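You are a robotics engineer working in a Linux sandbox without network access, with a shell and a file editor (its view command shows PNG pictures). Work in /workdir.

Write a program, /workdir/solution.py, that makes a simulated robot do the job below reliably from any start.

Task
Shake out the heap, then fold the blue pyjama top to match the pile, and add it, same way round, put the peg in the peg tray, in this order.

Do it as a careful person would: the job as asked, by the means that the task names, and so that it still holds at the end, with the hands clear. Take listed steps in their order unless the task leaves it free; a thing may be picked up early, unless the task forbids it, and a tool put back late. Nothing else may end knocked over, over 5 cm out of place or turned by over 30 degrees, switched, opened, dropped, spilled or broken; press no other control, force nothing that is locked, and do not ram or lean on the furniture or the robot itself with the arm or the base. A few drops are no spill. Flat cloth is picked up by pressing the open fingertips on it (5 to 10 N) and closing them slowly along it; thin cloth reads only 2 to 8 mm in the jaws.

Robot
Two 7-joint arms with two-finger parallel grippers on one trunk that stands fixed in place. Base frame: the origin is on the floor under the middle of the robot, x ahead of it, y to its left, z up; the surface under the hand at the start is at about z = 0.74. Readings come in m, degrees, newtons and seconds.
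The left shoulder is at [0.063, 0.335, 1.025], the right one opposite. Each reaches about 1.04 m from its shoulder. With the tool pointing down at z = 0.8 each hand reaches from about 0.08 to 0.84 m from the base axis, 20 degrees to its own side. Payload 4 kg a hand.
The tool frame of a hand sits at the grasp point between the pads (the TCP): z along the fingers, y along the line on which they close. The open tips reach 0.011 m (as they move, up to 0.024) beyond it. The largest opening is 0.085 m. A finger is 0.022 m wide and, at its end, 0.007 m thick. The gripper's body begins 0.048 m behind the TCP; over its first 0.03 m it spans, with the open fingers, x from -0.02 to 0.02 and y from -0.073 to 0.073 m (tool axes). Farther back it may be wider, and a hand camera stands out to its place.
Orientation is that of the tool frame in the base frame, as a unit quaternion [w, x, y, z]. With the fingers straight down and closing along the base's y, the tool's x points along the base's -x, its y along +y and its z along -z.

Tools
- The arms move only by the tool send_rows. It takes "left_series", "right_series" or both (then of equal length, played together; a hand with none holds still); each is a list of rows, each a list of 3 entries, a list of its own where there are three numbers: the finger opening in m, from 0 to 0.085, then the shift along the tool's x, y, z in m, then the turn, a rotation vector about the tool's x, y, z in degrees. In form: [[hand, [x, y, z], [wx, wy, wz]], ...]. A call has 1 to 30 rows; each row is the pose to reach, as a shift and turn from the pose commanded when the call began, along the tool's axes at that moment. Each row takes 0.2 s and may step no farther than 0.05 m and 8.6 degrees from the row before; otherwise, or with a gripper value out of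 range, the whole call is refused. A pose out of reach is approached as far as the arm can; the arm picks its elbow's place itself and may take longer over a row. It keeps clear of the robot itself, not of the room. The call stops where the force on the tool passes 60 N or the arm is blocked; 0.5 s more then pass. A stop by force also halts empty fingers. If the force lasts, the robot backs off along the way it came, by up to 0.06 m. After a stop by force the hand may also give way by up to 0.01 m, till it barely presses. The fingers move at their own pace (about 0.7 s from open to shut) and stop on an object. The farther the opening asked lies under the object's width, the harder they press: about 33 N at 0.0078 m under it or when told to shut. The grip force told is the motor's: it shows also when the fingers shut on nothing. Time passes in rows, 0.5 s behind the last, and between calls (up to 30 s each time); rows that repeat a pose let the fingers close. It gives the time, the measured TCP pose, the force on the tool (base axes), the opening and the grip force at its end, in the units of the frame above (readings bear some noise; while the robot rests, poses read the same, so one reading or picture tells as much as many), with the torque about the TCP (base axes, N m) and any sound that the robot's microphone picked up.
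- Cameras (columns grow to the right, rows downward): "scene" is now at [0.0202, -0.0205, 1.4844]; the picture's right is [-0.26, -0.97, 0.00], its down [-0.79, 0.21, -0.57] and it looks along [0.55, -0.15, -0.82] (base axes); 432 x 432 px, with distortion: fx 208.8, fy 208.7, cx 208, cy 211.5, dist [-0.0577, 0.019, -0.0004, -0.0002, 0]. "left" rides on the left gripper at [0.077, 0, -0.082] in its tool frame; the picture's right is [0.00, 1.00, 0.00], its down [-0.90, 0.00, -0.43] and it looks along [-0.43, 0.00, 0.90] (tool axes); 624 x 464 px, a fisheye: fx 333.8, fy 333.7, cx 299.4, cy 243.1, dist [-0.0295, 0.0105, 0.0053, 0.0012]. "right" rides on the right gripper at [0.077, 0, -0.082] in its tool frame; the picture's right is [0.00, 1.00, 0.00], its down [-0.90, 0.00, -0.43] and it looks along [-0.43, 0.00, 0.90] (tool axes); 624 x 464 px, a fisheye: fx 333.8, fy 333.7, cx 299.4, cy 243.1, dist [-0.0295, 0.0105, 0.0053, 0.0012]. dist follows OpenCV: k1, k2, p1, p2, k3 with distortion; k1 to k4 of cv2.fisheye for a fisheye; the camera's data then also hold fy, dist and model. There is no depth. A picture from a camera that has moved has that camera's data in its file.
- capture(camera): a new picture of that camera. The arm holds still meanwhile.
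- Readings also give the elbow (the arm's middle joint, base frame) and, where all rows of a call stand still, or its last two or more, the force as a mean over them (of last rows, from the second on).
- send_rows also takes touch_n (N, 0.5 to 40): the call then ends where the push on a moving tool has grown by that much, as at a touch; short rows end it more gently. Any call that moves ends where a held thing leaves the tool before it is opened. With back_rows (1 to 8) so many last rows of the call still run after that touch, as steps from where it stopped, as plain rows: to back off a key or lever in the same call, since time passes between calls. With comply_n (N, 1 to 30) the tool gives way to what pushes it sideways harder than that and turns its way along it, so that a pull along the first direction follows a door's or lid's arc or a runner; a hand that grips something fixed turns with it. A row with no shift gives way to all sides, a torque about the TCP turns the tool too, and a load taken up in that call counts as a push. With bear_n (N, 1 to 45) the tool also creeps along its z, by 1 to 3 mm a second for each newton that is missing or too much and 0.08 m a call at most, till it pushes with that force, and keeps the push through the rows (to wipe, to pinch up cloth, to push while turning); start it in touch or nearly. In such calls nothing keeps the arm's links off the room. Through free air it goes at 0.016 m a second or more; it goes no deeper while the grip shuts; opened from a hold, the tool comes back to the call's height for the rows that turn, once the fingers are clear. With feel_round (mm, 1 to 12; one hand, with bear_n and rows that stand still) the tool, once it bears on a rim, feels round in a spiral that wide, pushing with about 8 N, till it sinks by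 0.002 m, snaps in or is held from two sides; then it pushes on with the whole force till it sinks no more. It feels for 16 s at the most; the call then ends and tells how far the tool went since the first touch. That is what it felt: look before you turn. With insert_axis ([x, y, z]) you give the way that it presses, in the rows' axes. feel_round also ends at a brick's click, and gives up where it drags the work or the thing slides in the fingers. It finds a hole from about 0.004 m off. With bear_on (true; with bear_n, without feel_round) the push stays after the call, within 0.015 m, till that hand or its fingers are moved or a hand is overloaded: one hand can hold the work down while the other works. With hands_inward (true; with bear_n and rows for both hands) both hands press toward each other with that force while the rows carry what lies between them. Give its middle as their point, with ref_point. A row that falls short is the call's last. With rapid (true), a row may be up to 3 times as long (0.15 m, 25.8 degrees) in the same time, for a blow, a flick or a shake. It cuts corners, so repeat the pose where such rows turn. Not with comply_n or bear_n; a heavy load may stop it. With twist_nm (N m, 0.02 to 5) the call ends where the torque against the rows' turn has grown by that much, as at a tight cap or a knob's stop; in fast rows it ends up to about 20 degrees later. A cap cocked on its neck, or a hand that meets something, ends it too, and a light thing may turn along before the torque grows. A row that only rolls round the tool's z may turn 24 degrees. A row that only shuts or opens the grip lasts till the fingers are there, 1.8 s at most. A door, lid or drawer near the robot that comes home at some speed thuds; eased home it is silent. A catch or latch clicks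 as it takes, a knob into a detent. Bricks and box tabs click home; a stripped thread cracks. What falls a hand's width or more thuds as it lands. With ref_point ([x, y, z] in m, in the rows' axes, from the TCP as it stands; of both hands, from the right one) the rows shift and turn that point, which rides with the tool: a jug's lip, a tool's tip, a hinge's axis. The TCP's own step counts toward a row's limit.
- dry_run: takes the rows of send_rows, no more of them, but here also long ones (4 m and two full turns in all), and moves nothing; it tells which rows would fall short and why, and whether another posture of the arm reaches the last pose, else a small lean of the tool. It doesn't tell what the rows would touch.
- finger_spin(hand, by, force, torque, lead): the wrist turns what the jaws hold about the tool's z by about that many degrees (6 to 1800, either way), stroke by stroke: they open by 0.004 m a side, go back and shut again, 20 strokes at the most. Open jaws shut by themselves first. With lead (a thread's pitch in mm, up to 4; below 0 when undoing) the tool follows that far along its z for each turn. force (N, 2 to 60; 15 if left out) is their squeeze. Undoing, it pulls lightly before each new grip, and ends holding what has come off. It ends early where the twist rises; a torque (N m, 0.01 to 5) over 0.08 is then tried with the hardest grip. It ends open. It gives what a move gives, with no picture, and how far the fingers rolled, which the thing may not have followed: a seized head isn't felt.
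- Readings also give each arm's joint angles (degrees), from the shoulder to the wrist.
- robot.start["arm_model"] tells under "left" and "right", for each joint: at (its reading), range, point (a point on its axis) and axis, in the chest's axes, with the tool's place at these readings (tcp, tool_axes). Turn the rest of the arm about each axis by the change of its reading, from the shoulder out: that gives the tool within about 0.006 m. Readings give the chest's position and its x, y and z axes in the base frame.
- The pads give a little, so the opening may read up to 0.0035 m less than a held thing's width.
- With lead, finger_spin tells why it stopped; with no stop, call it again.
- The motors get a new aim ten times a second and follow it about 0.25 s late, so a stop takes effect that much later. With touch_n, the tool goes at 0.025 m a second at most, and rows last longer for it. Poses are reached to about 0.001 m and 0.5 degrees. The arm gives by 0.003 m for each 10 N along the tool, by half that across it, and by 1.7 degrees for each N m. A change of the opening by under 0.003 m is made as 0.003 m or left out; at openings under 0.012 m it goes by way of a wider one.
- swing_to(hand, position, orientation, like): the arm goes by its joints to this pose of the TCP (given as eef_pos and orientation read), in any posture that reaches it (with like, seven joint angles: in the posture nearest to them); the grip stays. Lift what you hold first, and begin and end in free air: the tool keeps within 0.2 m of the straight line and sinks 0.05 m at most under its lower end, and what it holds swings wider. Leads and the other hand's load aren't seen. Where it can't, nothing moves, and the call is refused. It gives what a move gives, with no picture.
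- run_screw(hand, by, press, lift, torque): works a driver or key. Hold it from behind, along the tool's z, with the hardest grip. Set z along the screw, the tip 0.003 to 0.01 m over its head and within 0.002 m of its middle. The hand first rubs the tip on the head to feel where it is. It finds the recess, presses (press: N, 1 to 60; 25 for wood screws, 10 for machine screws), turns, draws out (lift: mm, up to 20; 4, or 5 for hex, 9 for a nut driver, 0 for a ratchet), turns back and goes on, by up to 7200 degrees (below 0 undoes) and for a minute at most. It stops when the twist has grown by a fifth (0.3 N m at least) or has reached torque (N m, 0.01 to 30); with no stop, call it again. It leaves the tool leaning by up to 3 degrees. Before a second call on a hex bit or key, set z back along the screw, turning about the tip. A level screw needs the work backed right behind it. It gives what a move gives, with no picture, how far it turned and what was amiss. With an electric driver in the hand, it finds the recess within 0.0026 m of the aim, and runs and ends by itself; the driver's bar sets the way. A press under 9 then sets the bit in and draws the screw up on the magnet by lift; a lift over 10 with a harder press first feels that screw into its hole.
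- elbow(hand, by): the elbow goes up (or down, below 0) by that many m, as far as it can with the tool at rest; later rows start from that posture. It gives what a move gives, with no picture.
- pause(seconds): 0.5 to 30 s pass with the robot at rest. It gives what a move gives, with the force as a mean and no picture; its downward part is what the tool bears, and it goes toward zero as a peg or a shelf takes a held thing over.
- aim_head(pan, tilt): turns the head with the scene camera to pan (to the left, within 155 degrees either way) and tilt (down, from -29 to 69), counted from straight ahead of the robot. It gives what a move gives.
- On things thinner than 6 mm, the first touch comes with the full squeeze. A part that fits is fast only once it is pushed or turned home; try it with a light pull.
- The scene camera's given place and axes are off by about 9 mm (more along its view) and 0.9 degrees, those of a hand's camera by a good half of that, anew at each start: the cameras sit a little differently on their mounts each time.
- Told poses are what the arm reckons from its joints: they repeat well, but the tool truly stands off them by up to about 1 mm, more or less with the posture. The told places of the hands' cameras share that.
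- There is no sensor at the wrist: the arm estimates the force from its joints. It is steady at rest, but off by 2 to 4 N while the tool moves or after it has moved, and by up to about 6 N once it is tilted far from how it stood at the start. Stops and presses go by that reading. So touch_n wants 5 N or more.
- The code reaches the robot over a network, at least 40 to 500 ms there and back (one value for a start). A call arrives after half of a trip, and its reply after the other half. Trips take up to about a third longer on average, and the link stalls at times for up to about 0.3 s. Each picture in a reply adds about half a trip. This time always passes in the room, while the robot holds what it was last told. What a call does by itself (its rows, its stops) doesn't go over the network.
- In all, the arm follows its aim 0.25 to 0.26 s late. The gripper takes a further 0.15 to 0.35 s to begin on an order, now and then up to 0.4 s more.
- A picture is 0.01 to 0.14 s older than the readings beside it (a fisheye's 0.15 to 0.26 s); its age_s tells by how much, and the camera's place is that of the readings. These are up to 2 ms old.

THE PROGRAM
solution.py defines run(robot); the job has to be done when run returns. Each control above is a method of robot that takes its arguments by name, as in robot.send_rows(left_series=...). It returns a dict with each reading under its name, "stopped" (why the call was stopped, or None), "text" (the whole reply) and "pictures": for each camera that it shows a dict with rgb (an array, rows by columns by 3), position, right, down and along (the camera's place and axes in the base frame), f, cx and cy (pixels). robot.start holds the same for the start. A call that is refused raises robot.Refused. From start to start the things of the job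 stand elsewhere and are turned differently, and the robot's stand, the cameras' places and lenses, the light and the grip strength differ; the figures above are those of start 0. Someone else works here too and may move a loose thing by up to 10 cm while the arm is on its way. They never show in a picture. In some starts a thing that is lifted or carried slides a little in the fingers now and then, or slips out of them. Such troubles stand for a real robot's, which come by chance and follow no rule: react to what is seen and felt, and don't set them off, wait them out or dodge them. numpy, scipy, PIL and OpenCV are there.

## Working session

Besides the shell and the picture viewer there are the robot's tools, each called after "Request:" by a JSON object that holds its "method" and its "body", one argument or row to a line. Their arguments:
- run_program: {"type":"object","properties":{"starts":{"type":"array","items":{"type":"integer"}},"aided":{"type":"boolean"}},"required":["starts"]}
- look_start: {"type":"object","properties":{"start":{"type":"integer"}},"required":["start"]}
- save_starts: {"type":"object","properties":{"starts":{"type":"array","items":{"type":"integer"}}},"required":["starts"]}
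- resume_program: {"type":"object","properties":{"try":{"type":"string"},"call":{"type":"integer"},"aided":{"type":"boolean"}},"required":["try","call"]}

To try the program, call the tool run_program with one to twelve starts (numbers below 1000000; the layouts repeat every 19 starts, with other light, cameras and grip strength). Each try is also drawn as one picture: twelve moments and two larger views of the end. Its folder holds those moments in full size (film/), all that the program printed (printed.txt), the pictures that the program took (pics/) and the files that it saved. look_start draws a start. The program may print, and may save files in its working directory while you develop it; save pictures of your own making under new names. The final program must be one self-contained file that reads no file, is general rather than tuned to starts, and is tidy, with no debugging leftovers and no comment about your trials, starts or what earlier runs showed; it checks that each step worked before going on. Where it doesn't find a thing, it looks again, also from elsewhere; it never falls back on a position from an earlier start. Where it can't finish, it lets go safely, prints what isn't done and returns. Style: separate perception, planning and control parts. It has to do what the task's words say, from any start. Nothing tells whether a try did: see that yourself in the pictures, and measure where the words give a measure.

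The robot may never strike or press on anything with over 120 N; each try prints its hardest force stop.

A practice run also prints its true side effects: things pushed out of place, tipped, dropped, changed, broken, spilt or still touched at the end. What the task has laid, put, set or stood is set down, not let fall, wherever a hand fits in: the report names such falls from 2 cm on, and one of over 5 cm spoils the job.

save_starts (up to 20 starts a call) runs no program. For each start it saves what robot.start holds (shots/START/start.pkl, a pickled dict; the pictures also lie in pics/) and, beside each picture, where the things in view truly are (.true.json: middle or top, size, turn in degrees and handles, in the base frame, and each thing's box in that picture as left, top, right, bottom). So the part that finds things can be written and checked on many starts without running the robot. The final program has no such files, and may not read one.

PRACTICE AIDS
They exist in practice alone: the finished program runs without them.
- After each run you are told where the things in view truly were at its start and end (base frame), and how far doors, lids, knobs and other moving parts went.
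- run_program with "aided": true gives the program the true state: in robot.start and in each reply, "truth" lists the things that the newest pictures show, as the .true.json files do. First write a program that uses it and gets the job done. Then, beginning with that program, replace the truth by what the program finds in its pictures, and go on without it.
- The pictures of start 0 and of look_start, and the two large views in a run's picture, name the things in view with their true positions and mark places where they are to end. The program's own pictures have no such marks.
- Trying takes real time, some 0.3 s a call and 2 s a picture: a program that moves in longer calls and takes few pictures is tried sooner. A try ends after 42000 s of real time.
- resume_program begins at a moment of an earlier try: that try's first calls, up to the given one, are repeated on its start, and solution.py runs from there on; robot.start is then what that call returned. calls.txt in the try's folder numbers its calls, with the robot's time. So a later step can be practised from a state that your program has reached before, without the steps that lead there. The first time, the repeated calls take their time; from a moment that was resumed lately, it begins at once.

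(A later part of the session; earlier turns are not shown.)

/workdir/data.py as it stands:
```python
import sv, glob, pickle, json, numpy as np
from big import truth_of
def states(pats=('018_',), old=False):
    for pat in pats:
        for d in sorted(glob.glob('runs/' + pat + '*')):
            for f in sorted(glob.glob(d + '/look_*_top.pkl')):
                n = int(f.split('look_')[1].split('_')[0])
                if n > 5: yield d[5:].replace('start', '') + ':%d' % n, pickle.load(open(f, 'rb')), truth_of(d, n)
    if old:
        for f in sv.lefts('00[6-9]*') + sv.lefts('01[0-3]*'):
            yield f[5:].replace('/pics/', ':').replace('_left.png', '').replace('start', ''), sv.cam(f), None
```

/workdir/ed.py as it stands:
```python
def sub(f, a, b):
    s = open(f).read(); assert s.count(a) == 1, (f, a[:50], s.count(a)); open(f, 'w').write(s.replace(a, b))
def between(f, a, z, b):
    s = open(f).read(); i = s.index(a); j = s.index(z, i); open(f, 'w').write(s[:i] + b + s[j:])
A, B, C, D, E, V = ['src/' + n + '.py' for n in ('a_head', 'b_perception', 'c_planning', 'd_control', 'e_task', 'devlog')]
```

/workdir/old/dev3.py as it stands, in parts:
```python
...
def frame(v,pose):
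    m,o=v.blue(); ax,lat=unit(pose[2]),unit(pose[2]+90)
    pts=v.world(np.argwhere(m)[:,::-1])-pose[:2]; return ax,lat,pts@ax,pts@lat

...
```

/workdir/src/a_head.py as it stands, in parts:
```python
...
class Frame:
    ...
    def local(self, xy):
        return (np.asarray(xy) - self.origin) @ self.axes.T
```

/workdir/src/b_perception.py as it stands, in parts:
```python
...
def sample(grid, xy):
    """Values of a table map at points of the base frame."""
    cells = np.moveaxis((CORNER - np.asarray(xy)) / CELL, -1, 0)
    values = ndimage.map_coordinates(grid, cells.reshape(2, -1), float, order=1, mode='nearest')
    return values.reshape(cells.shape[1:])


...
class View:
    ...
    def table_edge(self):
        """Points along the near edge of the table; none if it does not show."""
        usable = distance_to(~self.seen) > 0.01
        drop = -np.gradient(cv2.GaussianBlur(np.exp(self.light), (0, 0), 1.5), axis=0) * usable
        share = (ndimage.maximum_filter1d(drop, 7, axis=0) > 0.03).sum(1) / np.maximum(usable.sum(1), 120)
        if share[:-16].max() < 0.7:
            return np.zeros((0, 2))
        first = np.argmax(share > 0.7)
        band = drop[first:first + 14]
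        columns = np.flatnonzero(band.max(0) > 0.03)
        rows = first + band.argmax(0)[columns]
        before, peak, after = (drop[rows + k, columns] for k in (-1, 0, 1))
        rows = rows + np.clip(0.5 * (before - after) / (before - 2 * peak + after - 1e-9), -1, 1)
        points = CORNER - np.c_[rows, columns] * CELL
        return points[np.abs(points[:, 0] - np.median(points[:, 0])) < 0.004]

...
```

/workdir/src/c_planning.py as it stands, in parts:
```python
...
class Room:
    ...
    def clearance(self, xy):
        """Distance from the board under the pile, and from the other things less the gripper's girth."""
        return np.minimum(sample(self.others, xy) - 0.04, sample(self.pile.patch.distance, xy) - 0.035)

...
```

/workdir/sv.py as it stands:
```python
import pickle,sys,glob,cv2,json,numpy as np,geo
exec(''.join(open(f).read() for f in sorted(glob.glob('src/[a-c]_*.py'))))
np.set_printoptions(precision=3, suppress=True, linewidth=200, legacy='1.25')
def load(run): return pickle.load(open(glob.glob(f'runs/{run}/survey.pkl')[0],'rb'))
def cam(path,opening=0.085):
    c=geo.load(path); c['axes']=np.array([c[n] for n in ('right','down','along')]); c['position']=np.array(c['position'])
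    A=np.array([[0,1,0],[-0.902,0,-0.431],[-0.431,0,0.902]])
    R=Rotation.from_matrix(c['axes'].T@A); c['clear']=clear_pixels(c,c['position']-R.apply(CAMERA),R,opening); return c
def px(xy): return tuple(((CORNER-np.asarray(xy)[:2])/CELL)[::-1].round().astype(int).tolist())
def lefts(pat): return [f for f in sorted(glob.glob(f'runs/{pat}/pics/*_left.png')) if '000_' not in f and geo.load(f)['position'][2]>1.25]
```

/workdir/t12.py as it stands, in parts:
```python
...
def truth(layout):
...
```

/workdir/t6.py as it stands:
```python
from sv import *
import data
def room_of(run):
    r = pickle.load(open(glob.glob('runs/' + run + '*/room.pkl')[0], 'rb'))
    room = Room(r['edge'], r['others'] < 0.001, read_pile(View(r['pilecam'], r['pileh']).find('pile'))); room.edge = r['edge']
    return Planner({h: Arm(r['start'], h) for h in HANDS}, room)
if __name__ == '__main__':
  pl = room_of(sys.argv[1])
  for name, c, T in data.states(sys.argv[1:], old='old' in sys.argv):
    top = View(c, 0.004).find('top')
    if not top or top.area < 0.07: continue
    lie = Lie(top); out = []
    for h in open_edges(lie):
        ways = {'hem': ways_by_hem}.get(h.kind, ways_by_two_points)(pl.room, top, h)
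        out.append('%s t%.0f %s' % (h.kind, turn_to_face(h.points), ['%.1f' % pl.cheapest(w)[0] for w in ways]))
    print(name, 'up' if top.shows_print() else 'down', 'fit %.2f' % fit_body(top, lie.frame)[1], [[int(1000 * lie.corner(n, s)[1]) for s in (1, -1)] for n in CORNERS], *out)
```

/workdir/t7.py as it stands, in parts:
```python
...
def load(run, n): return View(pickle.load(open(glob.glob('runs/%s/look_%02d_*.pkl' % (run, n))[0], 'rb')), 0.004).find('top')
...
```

View /workdir/view/a.png

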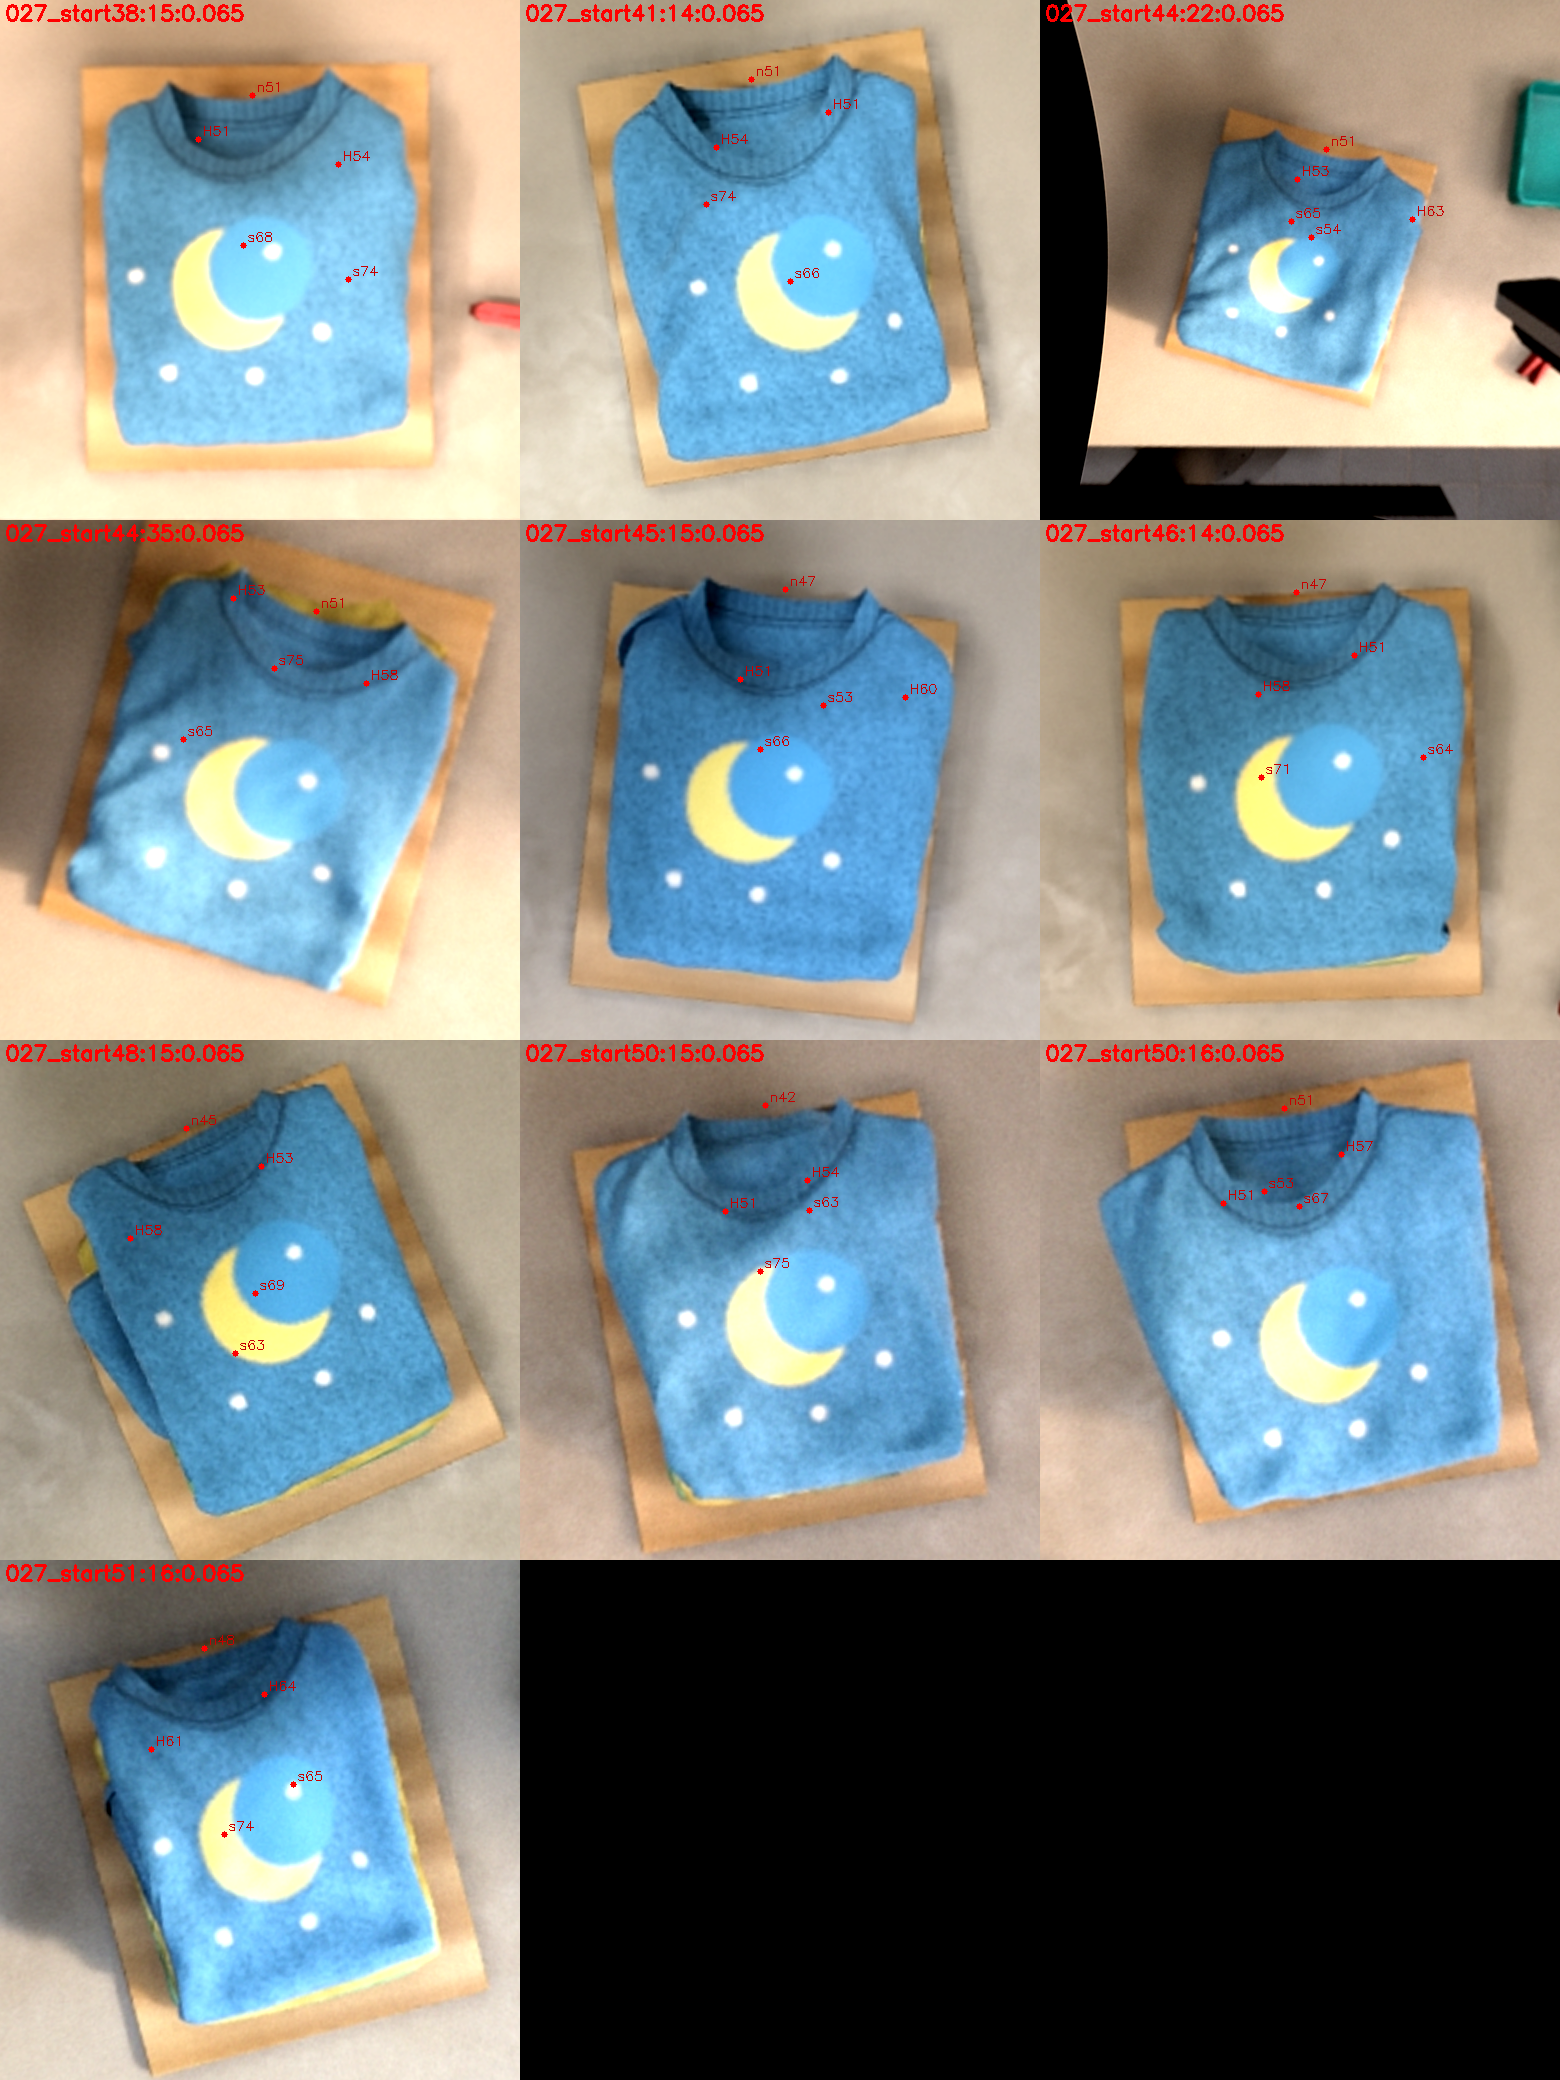

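```bash
cd /workdir && python3 t13.py 027 025; python3 big2.py 027_start48:10 027_start48:12 027_start48:13 027_start51:11 027_start51:13 027_start51:14 027_start44:17 027_start44:19 027_start44:20
```

```text
027_start38:10 open 0.86 area 0.127 slv [-184  176] strip [-93  70] [-92  83] [-89  90] pile [-90  87] [-92  90] [-92  89] L0.222
027_start41:9 open 0.91 area 0.135 slv [-203  231] strip [-69  69] [-84  84] [-90  86] pile [-84  90] [-85  94] [-96  90] L0.230
027_start44:13 open 0.93 area 0.139 slv [-168  247]
027_start44:17 open 0.93 area 0.139 slv [-212  232] strip [-73  84] [-95  91] [-99  88] pile [-98 101] [-104  105] [-107  109] L0.234
027_start44:30 open 0.89 area 0.134 slv [-180  186] strip [-67  72] [-88  85] [-97  88] pile [-82  93] [-96  93] [-98  85] L0.221
027_start45:10 open 0.91 area 0.136 slv [-239  215] strip [-81  68] [-89  89] [-90 103] pile [-97  88] [-103   91] [-110   89] L0.236
027_start46:9 open 0.89 area 0.135 slv [-195  174] strip [-66  75] [-88  89] [-98  85] pile [-92  87] [-98  93] [-103   90] L0.230
027_start48:10 open 0.91 area 0.137 slv [-184  204] strip [-87  71] [-80  82] [-87  86] pile [-88  83] [-92  98] [-98  93] L0.227
027_start50:10 open 0.88 area 0.130 slv [-198  208] strip [-76  66] [-96  80] [-106   78] pile [-101   82] [-104   87] [-112   94] L0.233
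027_start50:23 open 0.92 area 0.136 slv [-198  240]
027_start51:11 open 0.88 area 0.131 slv [-188  190] strip [-83  78] [-74  79] [-74  76] pile [-81  75] [-83  80] [-88  79] L0.220
025_start24:14 open 0.95 area 0.142 slv [-249  246] strip [-90  88] [-79  94] [-72  90] pile [-86  96] [-98 102] [-71 109] L0.232
025_start30:12 open 0.92 area 0.139 slv [-194  209]
025_start30:13 open 0.93 area 0.141 slv [-195  212] strip [-78  92] [-75  92] [-72  93] pile [-95  84] [-119   93] [-84  90] L0.231
025_start34:11 open 0.88 area 0.132 slv [-190  183] strip [-97  84] [-95  87] [-89  83] pile [-87  92] [-90  95] [-89  91] L0.230
025_start42:12 open 0.92 area 0.139 slv [-218  241]
025_start42:13 open 0.93 area 0.140 slv [-220  230] strip [-85  87] [-100   86] [-99  79] pile [-84 115] [-108  124] [-81 119] L0.226
```

View /workdir/view/a.png

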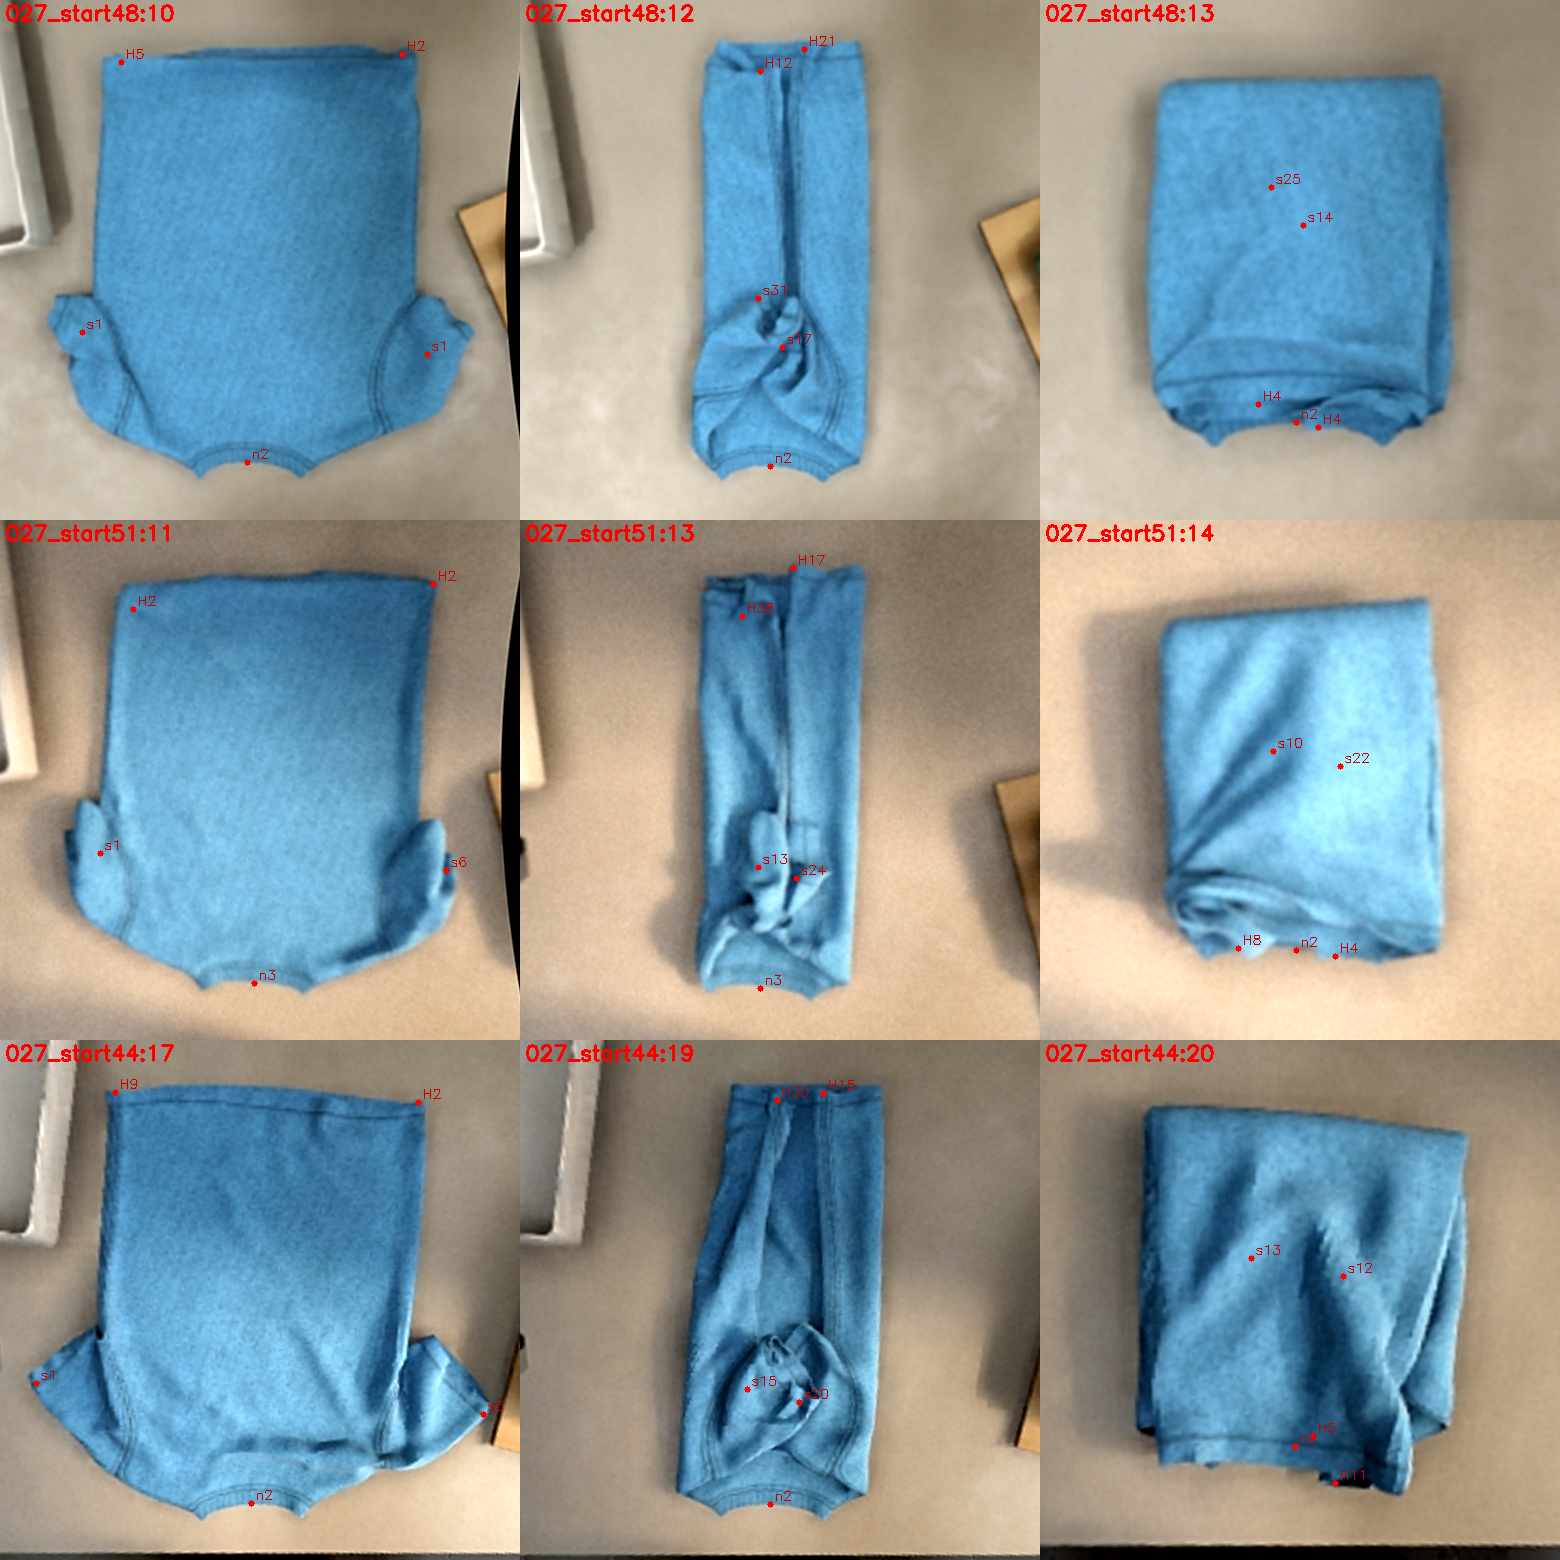

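```bash
cd /workdir && python3 -c "
import t12,json
print(json.dumps(t12.truth(2)))
j=json.load(open('shots/2/pics/000_scene.true.json')); print({k:v for k,v in j.items() if k!='things'}); print([t for t in j['things'] if 'centre' not in t])"; cat runs/027_start38/printed.txt; grep -n "mean(" src/[a-f]_*.py | cut -c1-170
```

```text
{"blue pyjama top": {"name": "blue pyjama top", "centre": [0.453, 0.119, 0.772], "corners": [[0.501, 0.002, 0.748], [0.552, 0.075, 0.742], [0.382, 0.218, 0.744], [0.352, 0.17, 0.744]], "top_z": 0.851, "own_corners": [[0.374, 0.115, 0.741], [0.446, 0.123, 0.741], [0.502, 0.021, 0.741], [0.398, 0.196, 0.741]], "lies_open": 0.2, "neck": [0.537, 0.096, 0.745], "box": [311, 138, 480, 301]}, "peg": {"name": "peg", "centre": [0.378, -0.52, 0.748], "size": [0.078, 0.02, 0.016], "yaw": -37.0, "tilt": 0, "foot_top_z": [0.74, 0.756], "box": [-16, 168, 2, 213]}, "folded yellow pyjama top": {"name": "folded yellow pyjama top", "centre": [0.415, -0.207, 0.779], "size": [0.189, 0.229, 0.021], "yaw": -82.0, "tilt": 0, "foot_top_z": [0.769, 0.79], "box": [57, 97, 227, 290]}, "folded green pyjama top": {"name": "folded green pyjama top", "centre": [0.415, -0.199, 0.758], "size": [0.189, 0.229, 0.021], "yaw": -85.0, "tilt": 0, "foot_top_z": [0.746, 0.77], "box": [69, 92, 233, 256]}, "linen board": {"name": "linen board", "centre": [0.412, -0.205, 0.744], "size": [0.24, 0.28, 0.008], "yaw": -83.0, "tilt": 0, "foot_top_z": [0.74, 0.748], "box": [45, 61, 264, 299]}}
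{'time_s': 0.0}
[{'name': 'peg tray', 'top': [0.71, -0.443, 0.744], 'size': [0.09, 0.12], 'yaw': -62.0}]
numpy/_core/fromnumeric.py:3860: RuntimeWarning: Mean of empty slice.
  return _methods._mean(a, axis=axis, dtype=dtype,
numpy/_core/_methods.py:144: RuntimeWarning: invalid value encountered in scalar divide
  ret = ret.dtype.type(ret / rcount)
src/b_perception.py:91:        return now.sum() > 0.2 * len(patch.points) and (patch.distance[now] < 0.007).mean() > 0.9
src/b_perception.py:127:        self.middle = self.points.mean(0)
src/b_perception.py:136:        return middle if self.whole else middle + 0.04 * unit(heading(self.cut_off.mean(0) - middle))
src/b_perception.py:158:        return self.points[length(self.points - xy) < radius].mean(0)
src/b_perception.py:195:            parts.append((x - x.mean()) / 0.002)
src/b_perception.py:220:    ahead, behind = (sample(seams, frame.world(spots * end)).mean() for end in (1, -1))
src/b_perception.py:262:        return (np.abs(sample(self.top.distance, self.frame.world(spaced(CUT[name], 0.01) * (1, side)))) < within).mean()
src/b_perception.py:277:    return Frame(*pose[:3]), min((np.abs(gaps(pose, part)) < 0.015).mean() for part in parts if len(part)) * (pose[4] > -0.07)
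src/b_perception.py:292:    scores = sample(darkness * (top.distance < -0.008), frame.world(places[:, None] + seam)).clip(-0.1, 0.1).mean(1)
src/c_planning.py:113:            crowding = (np.maximum(0, 0.045 - self.clearance(laid)) ** 4).mean() ** 0.25
src/c_planning.py:340:    sleeve = uw[length(uw - outermost) < 0.04, 0].mean().clip(0.29, 0.35)
src/c_planning.py:362:    hem, chest = (body.world((u, top.span(body, 0, u).mean())) for u in (0.035, 0.33))
src/e_task.py:79:            middle = np.mean(list(tips.values()), 0)
src/e_task.py:156:            aim = aim - 0.7 * edges.mean(0).clip(-0.03, 0.03)
```

```bash
cd /workdir && python3 - <<'EOF'
from ed import *
sub(B, "if share[:-16].max() < 0.7:", "if share[:-16].max() <= 0.7:")
sub(C, "        return np.minimum(sample(self.others, xy) - 0.04, sample(self.pile.patch.distance, xy) - 0.035)",
 "        board = (np.abs(self.pile.frame.local(xy)) - self.pile.size / 2).max(-1) - 0.03\n        return np.minimum(sample(self.others, xy) - 0.04, board)")
EOF
cat t14.py; sed -i 's/open_edges(lie)/open_edges(ROOM, lie)/' t14.py t10.py t6.py; grep -n "ROOM" t14.py t10.py t6.py
```

```text
"""hem_open cases: stitched share against the truth"""
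from sv import *
import re,os
from big import truth_of
for a in sys.argv[1:]:
  for f in sorted(glob.glob('runs/'+a+'*/look_*_top.pkl')):
    d=os.path.dirname(f); n=int(f.split('look_')[1].split('_')[0])
    top=View(pickle.load(open(f,'rb')),0.004).find('top')
    if top.area<0.07: continue
    lie=Lie(top); hems,g=zip(*(lie.corner('hem',s) for s in (1,-1)))
    if not (max(g)<0.052 and length(hems[0]-hems[1])>0.245 and np.abs(sample(top.distance, spaced(hems, 0.01))).max()<0.025): continue
    t=truth_of(d,n); H=np.array(t['own_corners'])[:2,:2]; err=max(length(H-p).min() for p in hems)
    st=top.stitched(); share=np.mean([st[length(top.outline-p).argmin()] for p in spaced(hems,0.01)])
    print(os.path.basename(d)[:3]+'_'+d.split('start')[1],n,'err %.0f'%(err*1000),'st %.2f'%share,'a %.3f'%top.area,end=' | ')
t10.py:24:            print(last,'area %.3f'%top.area,'hem w %.3f'%length(h[0]-h[1]),'gaps',np.array(g),'shows',np.array([lie.shows('hem',s,0.02) for s in (1,-1)]),'true %.3f'%length(H[0]-H[1]),'err',np.array(err),'fit %.2f'%fit_body(top,lie.frame)[1],'print',int(top.shows_print()),'->',m.group(1),'| now',[x.kind for x in open_edges(ROOM, lie)][:2])
t6.py:13:    for h in open_edges(ROOM, lie):
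```

```bash
cd /workdir && sed -i 's/open_edges(ROOM, lie)/open_edges(pl.room, lie)/' t6.py; python3 t14.py 018 019 025 027; python3 looks.py 027_start47 6 17
```

```text
018_0 21 err 50 st 0.29 a 0.101 | 018_0 22 err 40 st 0.71 a 0.108 | 019_1 8 err 6 st 0.77 a 0.114 | 019_1 9 err 12 st 0.59 a 0.135 | 019_1 10 err 5 st 0.97 a 0.139 | 019_1 11 err 6 st 0.40 a 0.134 | 019_4 8 err 17 st 0.86 a 0.117 | 019_4 13 err 175 st 0.32 a 0.078 | 019_5 9 err 43 st 0.65 a 0.128 | 019_5 10 err 9 st 0.97 a 0.117 | 019_5 11 err 7 st 1.00 a 0.116 | 019_5 12 err 7 st 0.97 a 0.118 | 019_5 13 err 7 st 0.97 a 0.117 | 025_24 7 err 10 st 1.00 a 0.099 | 025_24 8 err 7 st 0.90 a 0.092 | 025_24 9 err 4 st 0.00 a 0.135 | 025_24 10 err 9 st 0.80 a 0.135 | 025_24 11 err 4 st 0.94 a 0.140 | 025_24 12 err 36 st 0.84 a 0.125 | 025_24 13 err 36 st 0.28 a 0.134 | 025_24 14 err 5 st 0.90 a 0.142 | 025_30 7 err 11 st 1.00 a 0.097 | 025_30 11 err 7 st 0.83 a 0.119 | 025_30 12 err 12 st 0.65 a 0.139 | 025_30 13 err 8 st 0.87 a 0.141 | 025_34 8 err 5 st 0.67 a 0.119 | 025_34 9 err 6 st 0.79 a 0.136 | 025_34 10 err 6 st 0.87 a 0.117 | 025_34 11 err 20 st 0.07 a 0.132 | 025_42 9 err 9 st 0.87 a 0.094 | 025_42 10 err 8 st 0.80 a 0.133 | 025_42 12 err 5 st 0.97 a 0.139 | 025_42 13 err 3 st 0.97 a 0.140 | 027_38 8 err 7 st 0.84 a 0.118 | 027_38 9 err 26 st 0.93 a 0.120 | 027_38 10 err 32 st 0.68 a 0.127 | 027_40 8 err 25 st 0.61 a 0.125 | 027_40 11 err 24 st 0.81 a 0.118 | 027_40 16 err 10 st 0.86 a 0.115 | 027_40 17 err 11 st 0.79 a 0.118 | 027_41 7 err 6 st 1.00 a 0.106 | 027_41 9 err 24 st 0.80 a 0.135 | 027_44 10 err 6 st 1.00 a 0.102 | 027_44 11 err 6 st 0.03 a 0.134 | 027_44 13 err 3 st 0.81 a 0.139 | 027_44 17 err 4 st 1.00 a 0.139 | 027_44 27 err 7 st 0.63 a 0.123 | 027_44 29 err 5 st 0.79 a 0.111 | 027_44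 30 err 6 st 0.90 a 0.134 | 027_45 8 err 6 st 0.83 a 0.121 | 027_45 10 err 14 st 0.77 a 0.136 | 027_46 7 err 9 st 0.87 a 0.096 | 027_46 8 err 30 st 0.72 a 0.130 | 027_46 9 err 19 st 0.59 a 0.135 | 027_47 7 err 9 st 0.97 a 0.105 | 027_47 14 err 44 st 0.78 a 0.085 | 027_48 9 err 11 st 0.66 a 0.122 | 027_48 10 err 13 st 0.03 a 0.137 | 027_50 8 err 12 st 0.83 a 0.121 | 027_50 10 err 19 st 0.57 a 0.130 | 027_50 19 err 313 st 0.43 a 0.086 | 027_50 21 err 24 st 0.67 a 0.124 | 027_50 23 err 3 st 0.81 a 0.136 | 027_51 8 err 15 st 0.04 a 0.123 | 027_51 10 err 4 st 0.97 a 0.120 | 027_51 11 err 26 st 0.00 a 0.131 | 12 (1200, 2120, 3)
```

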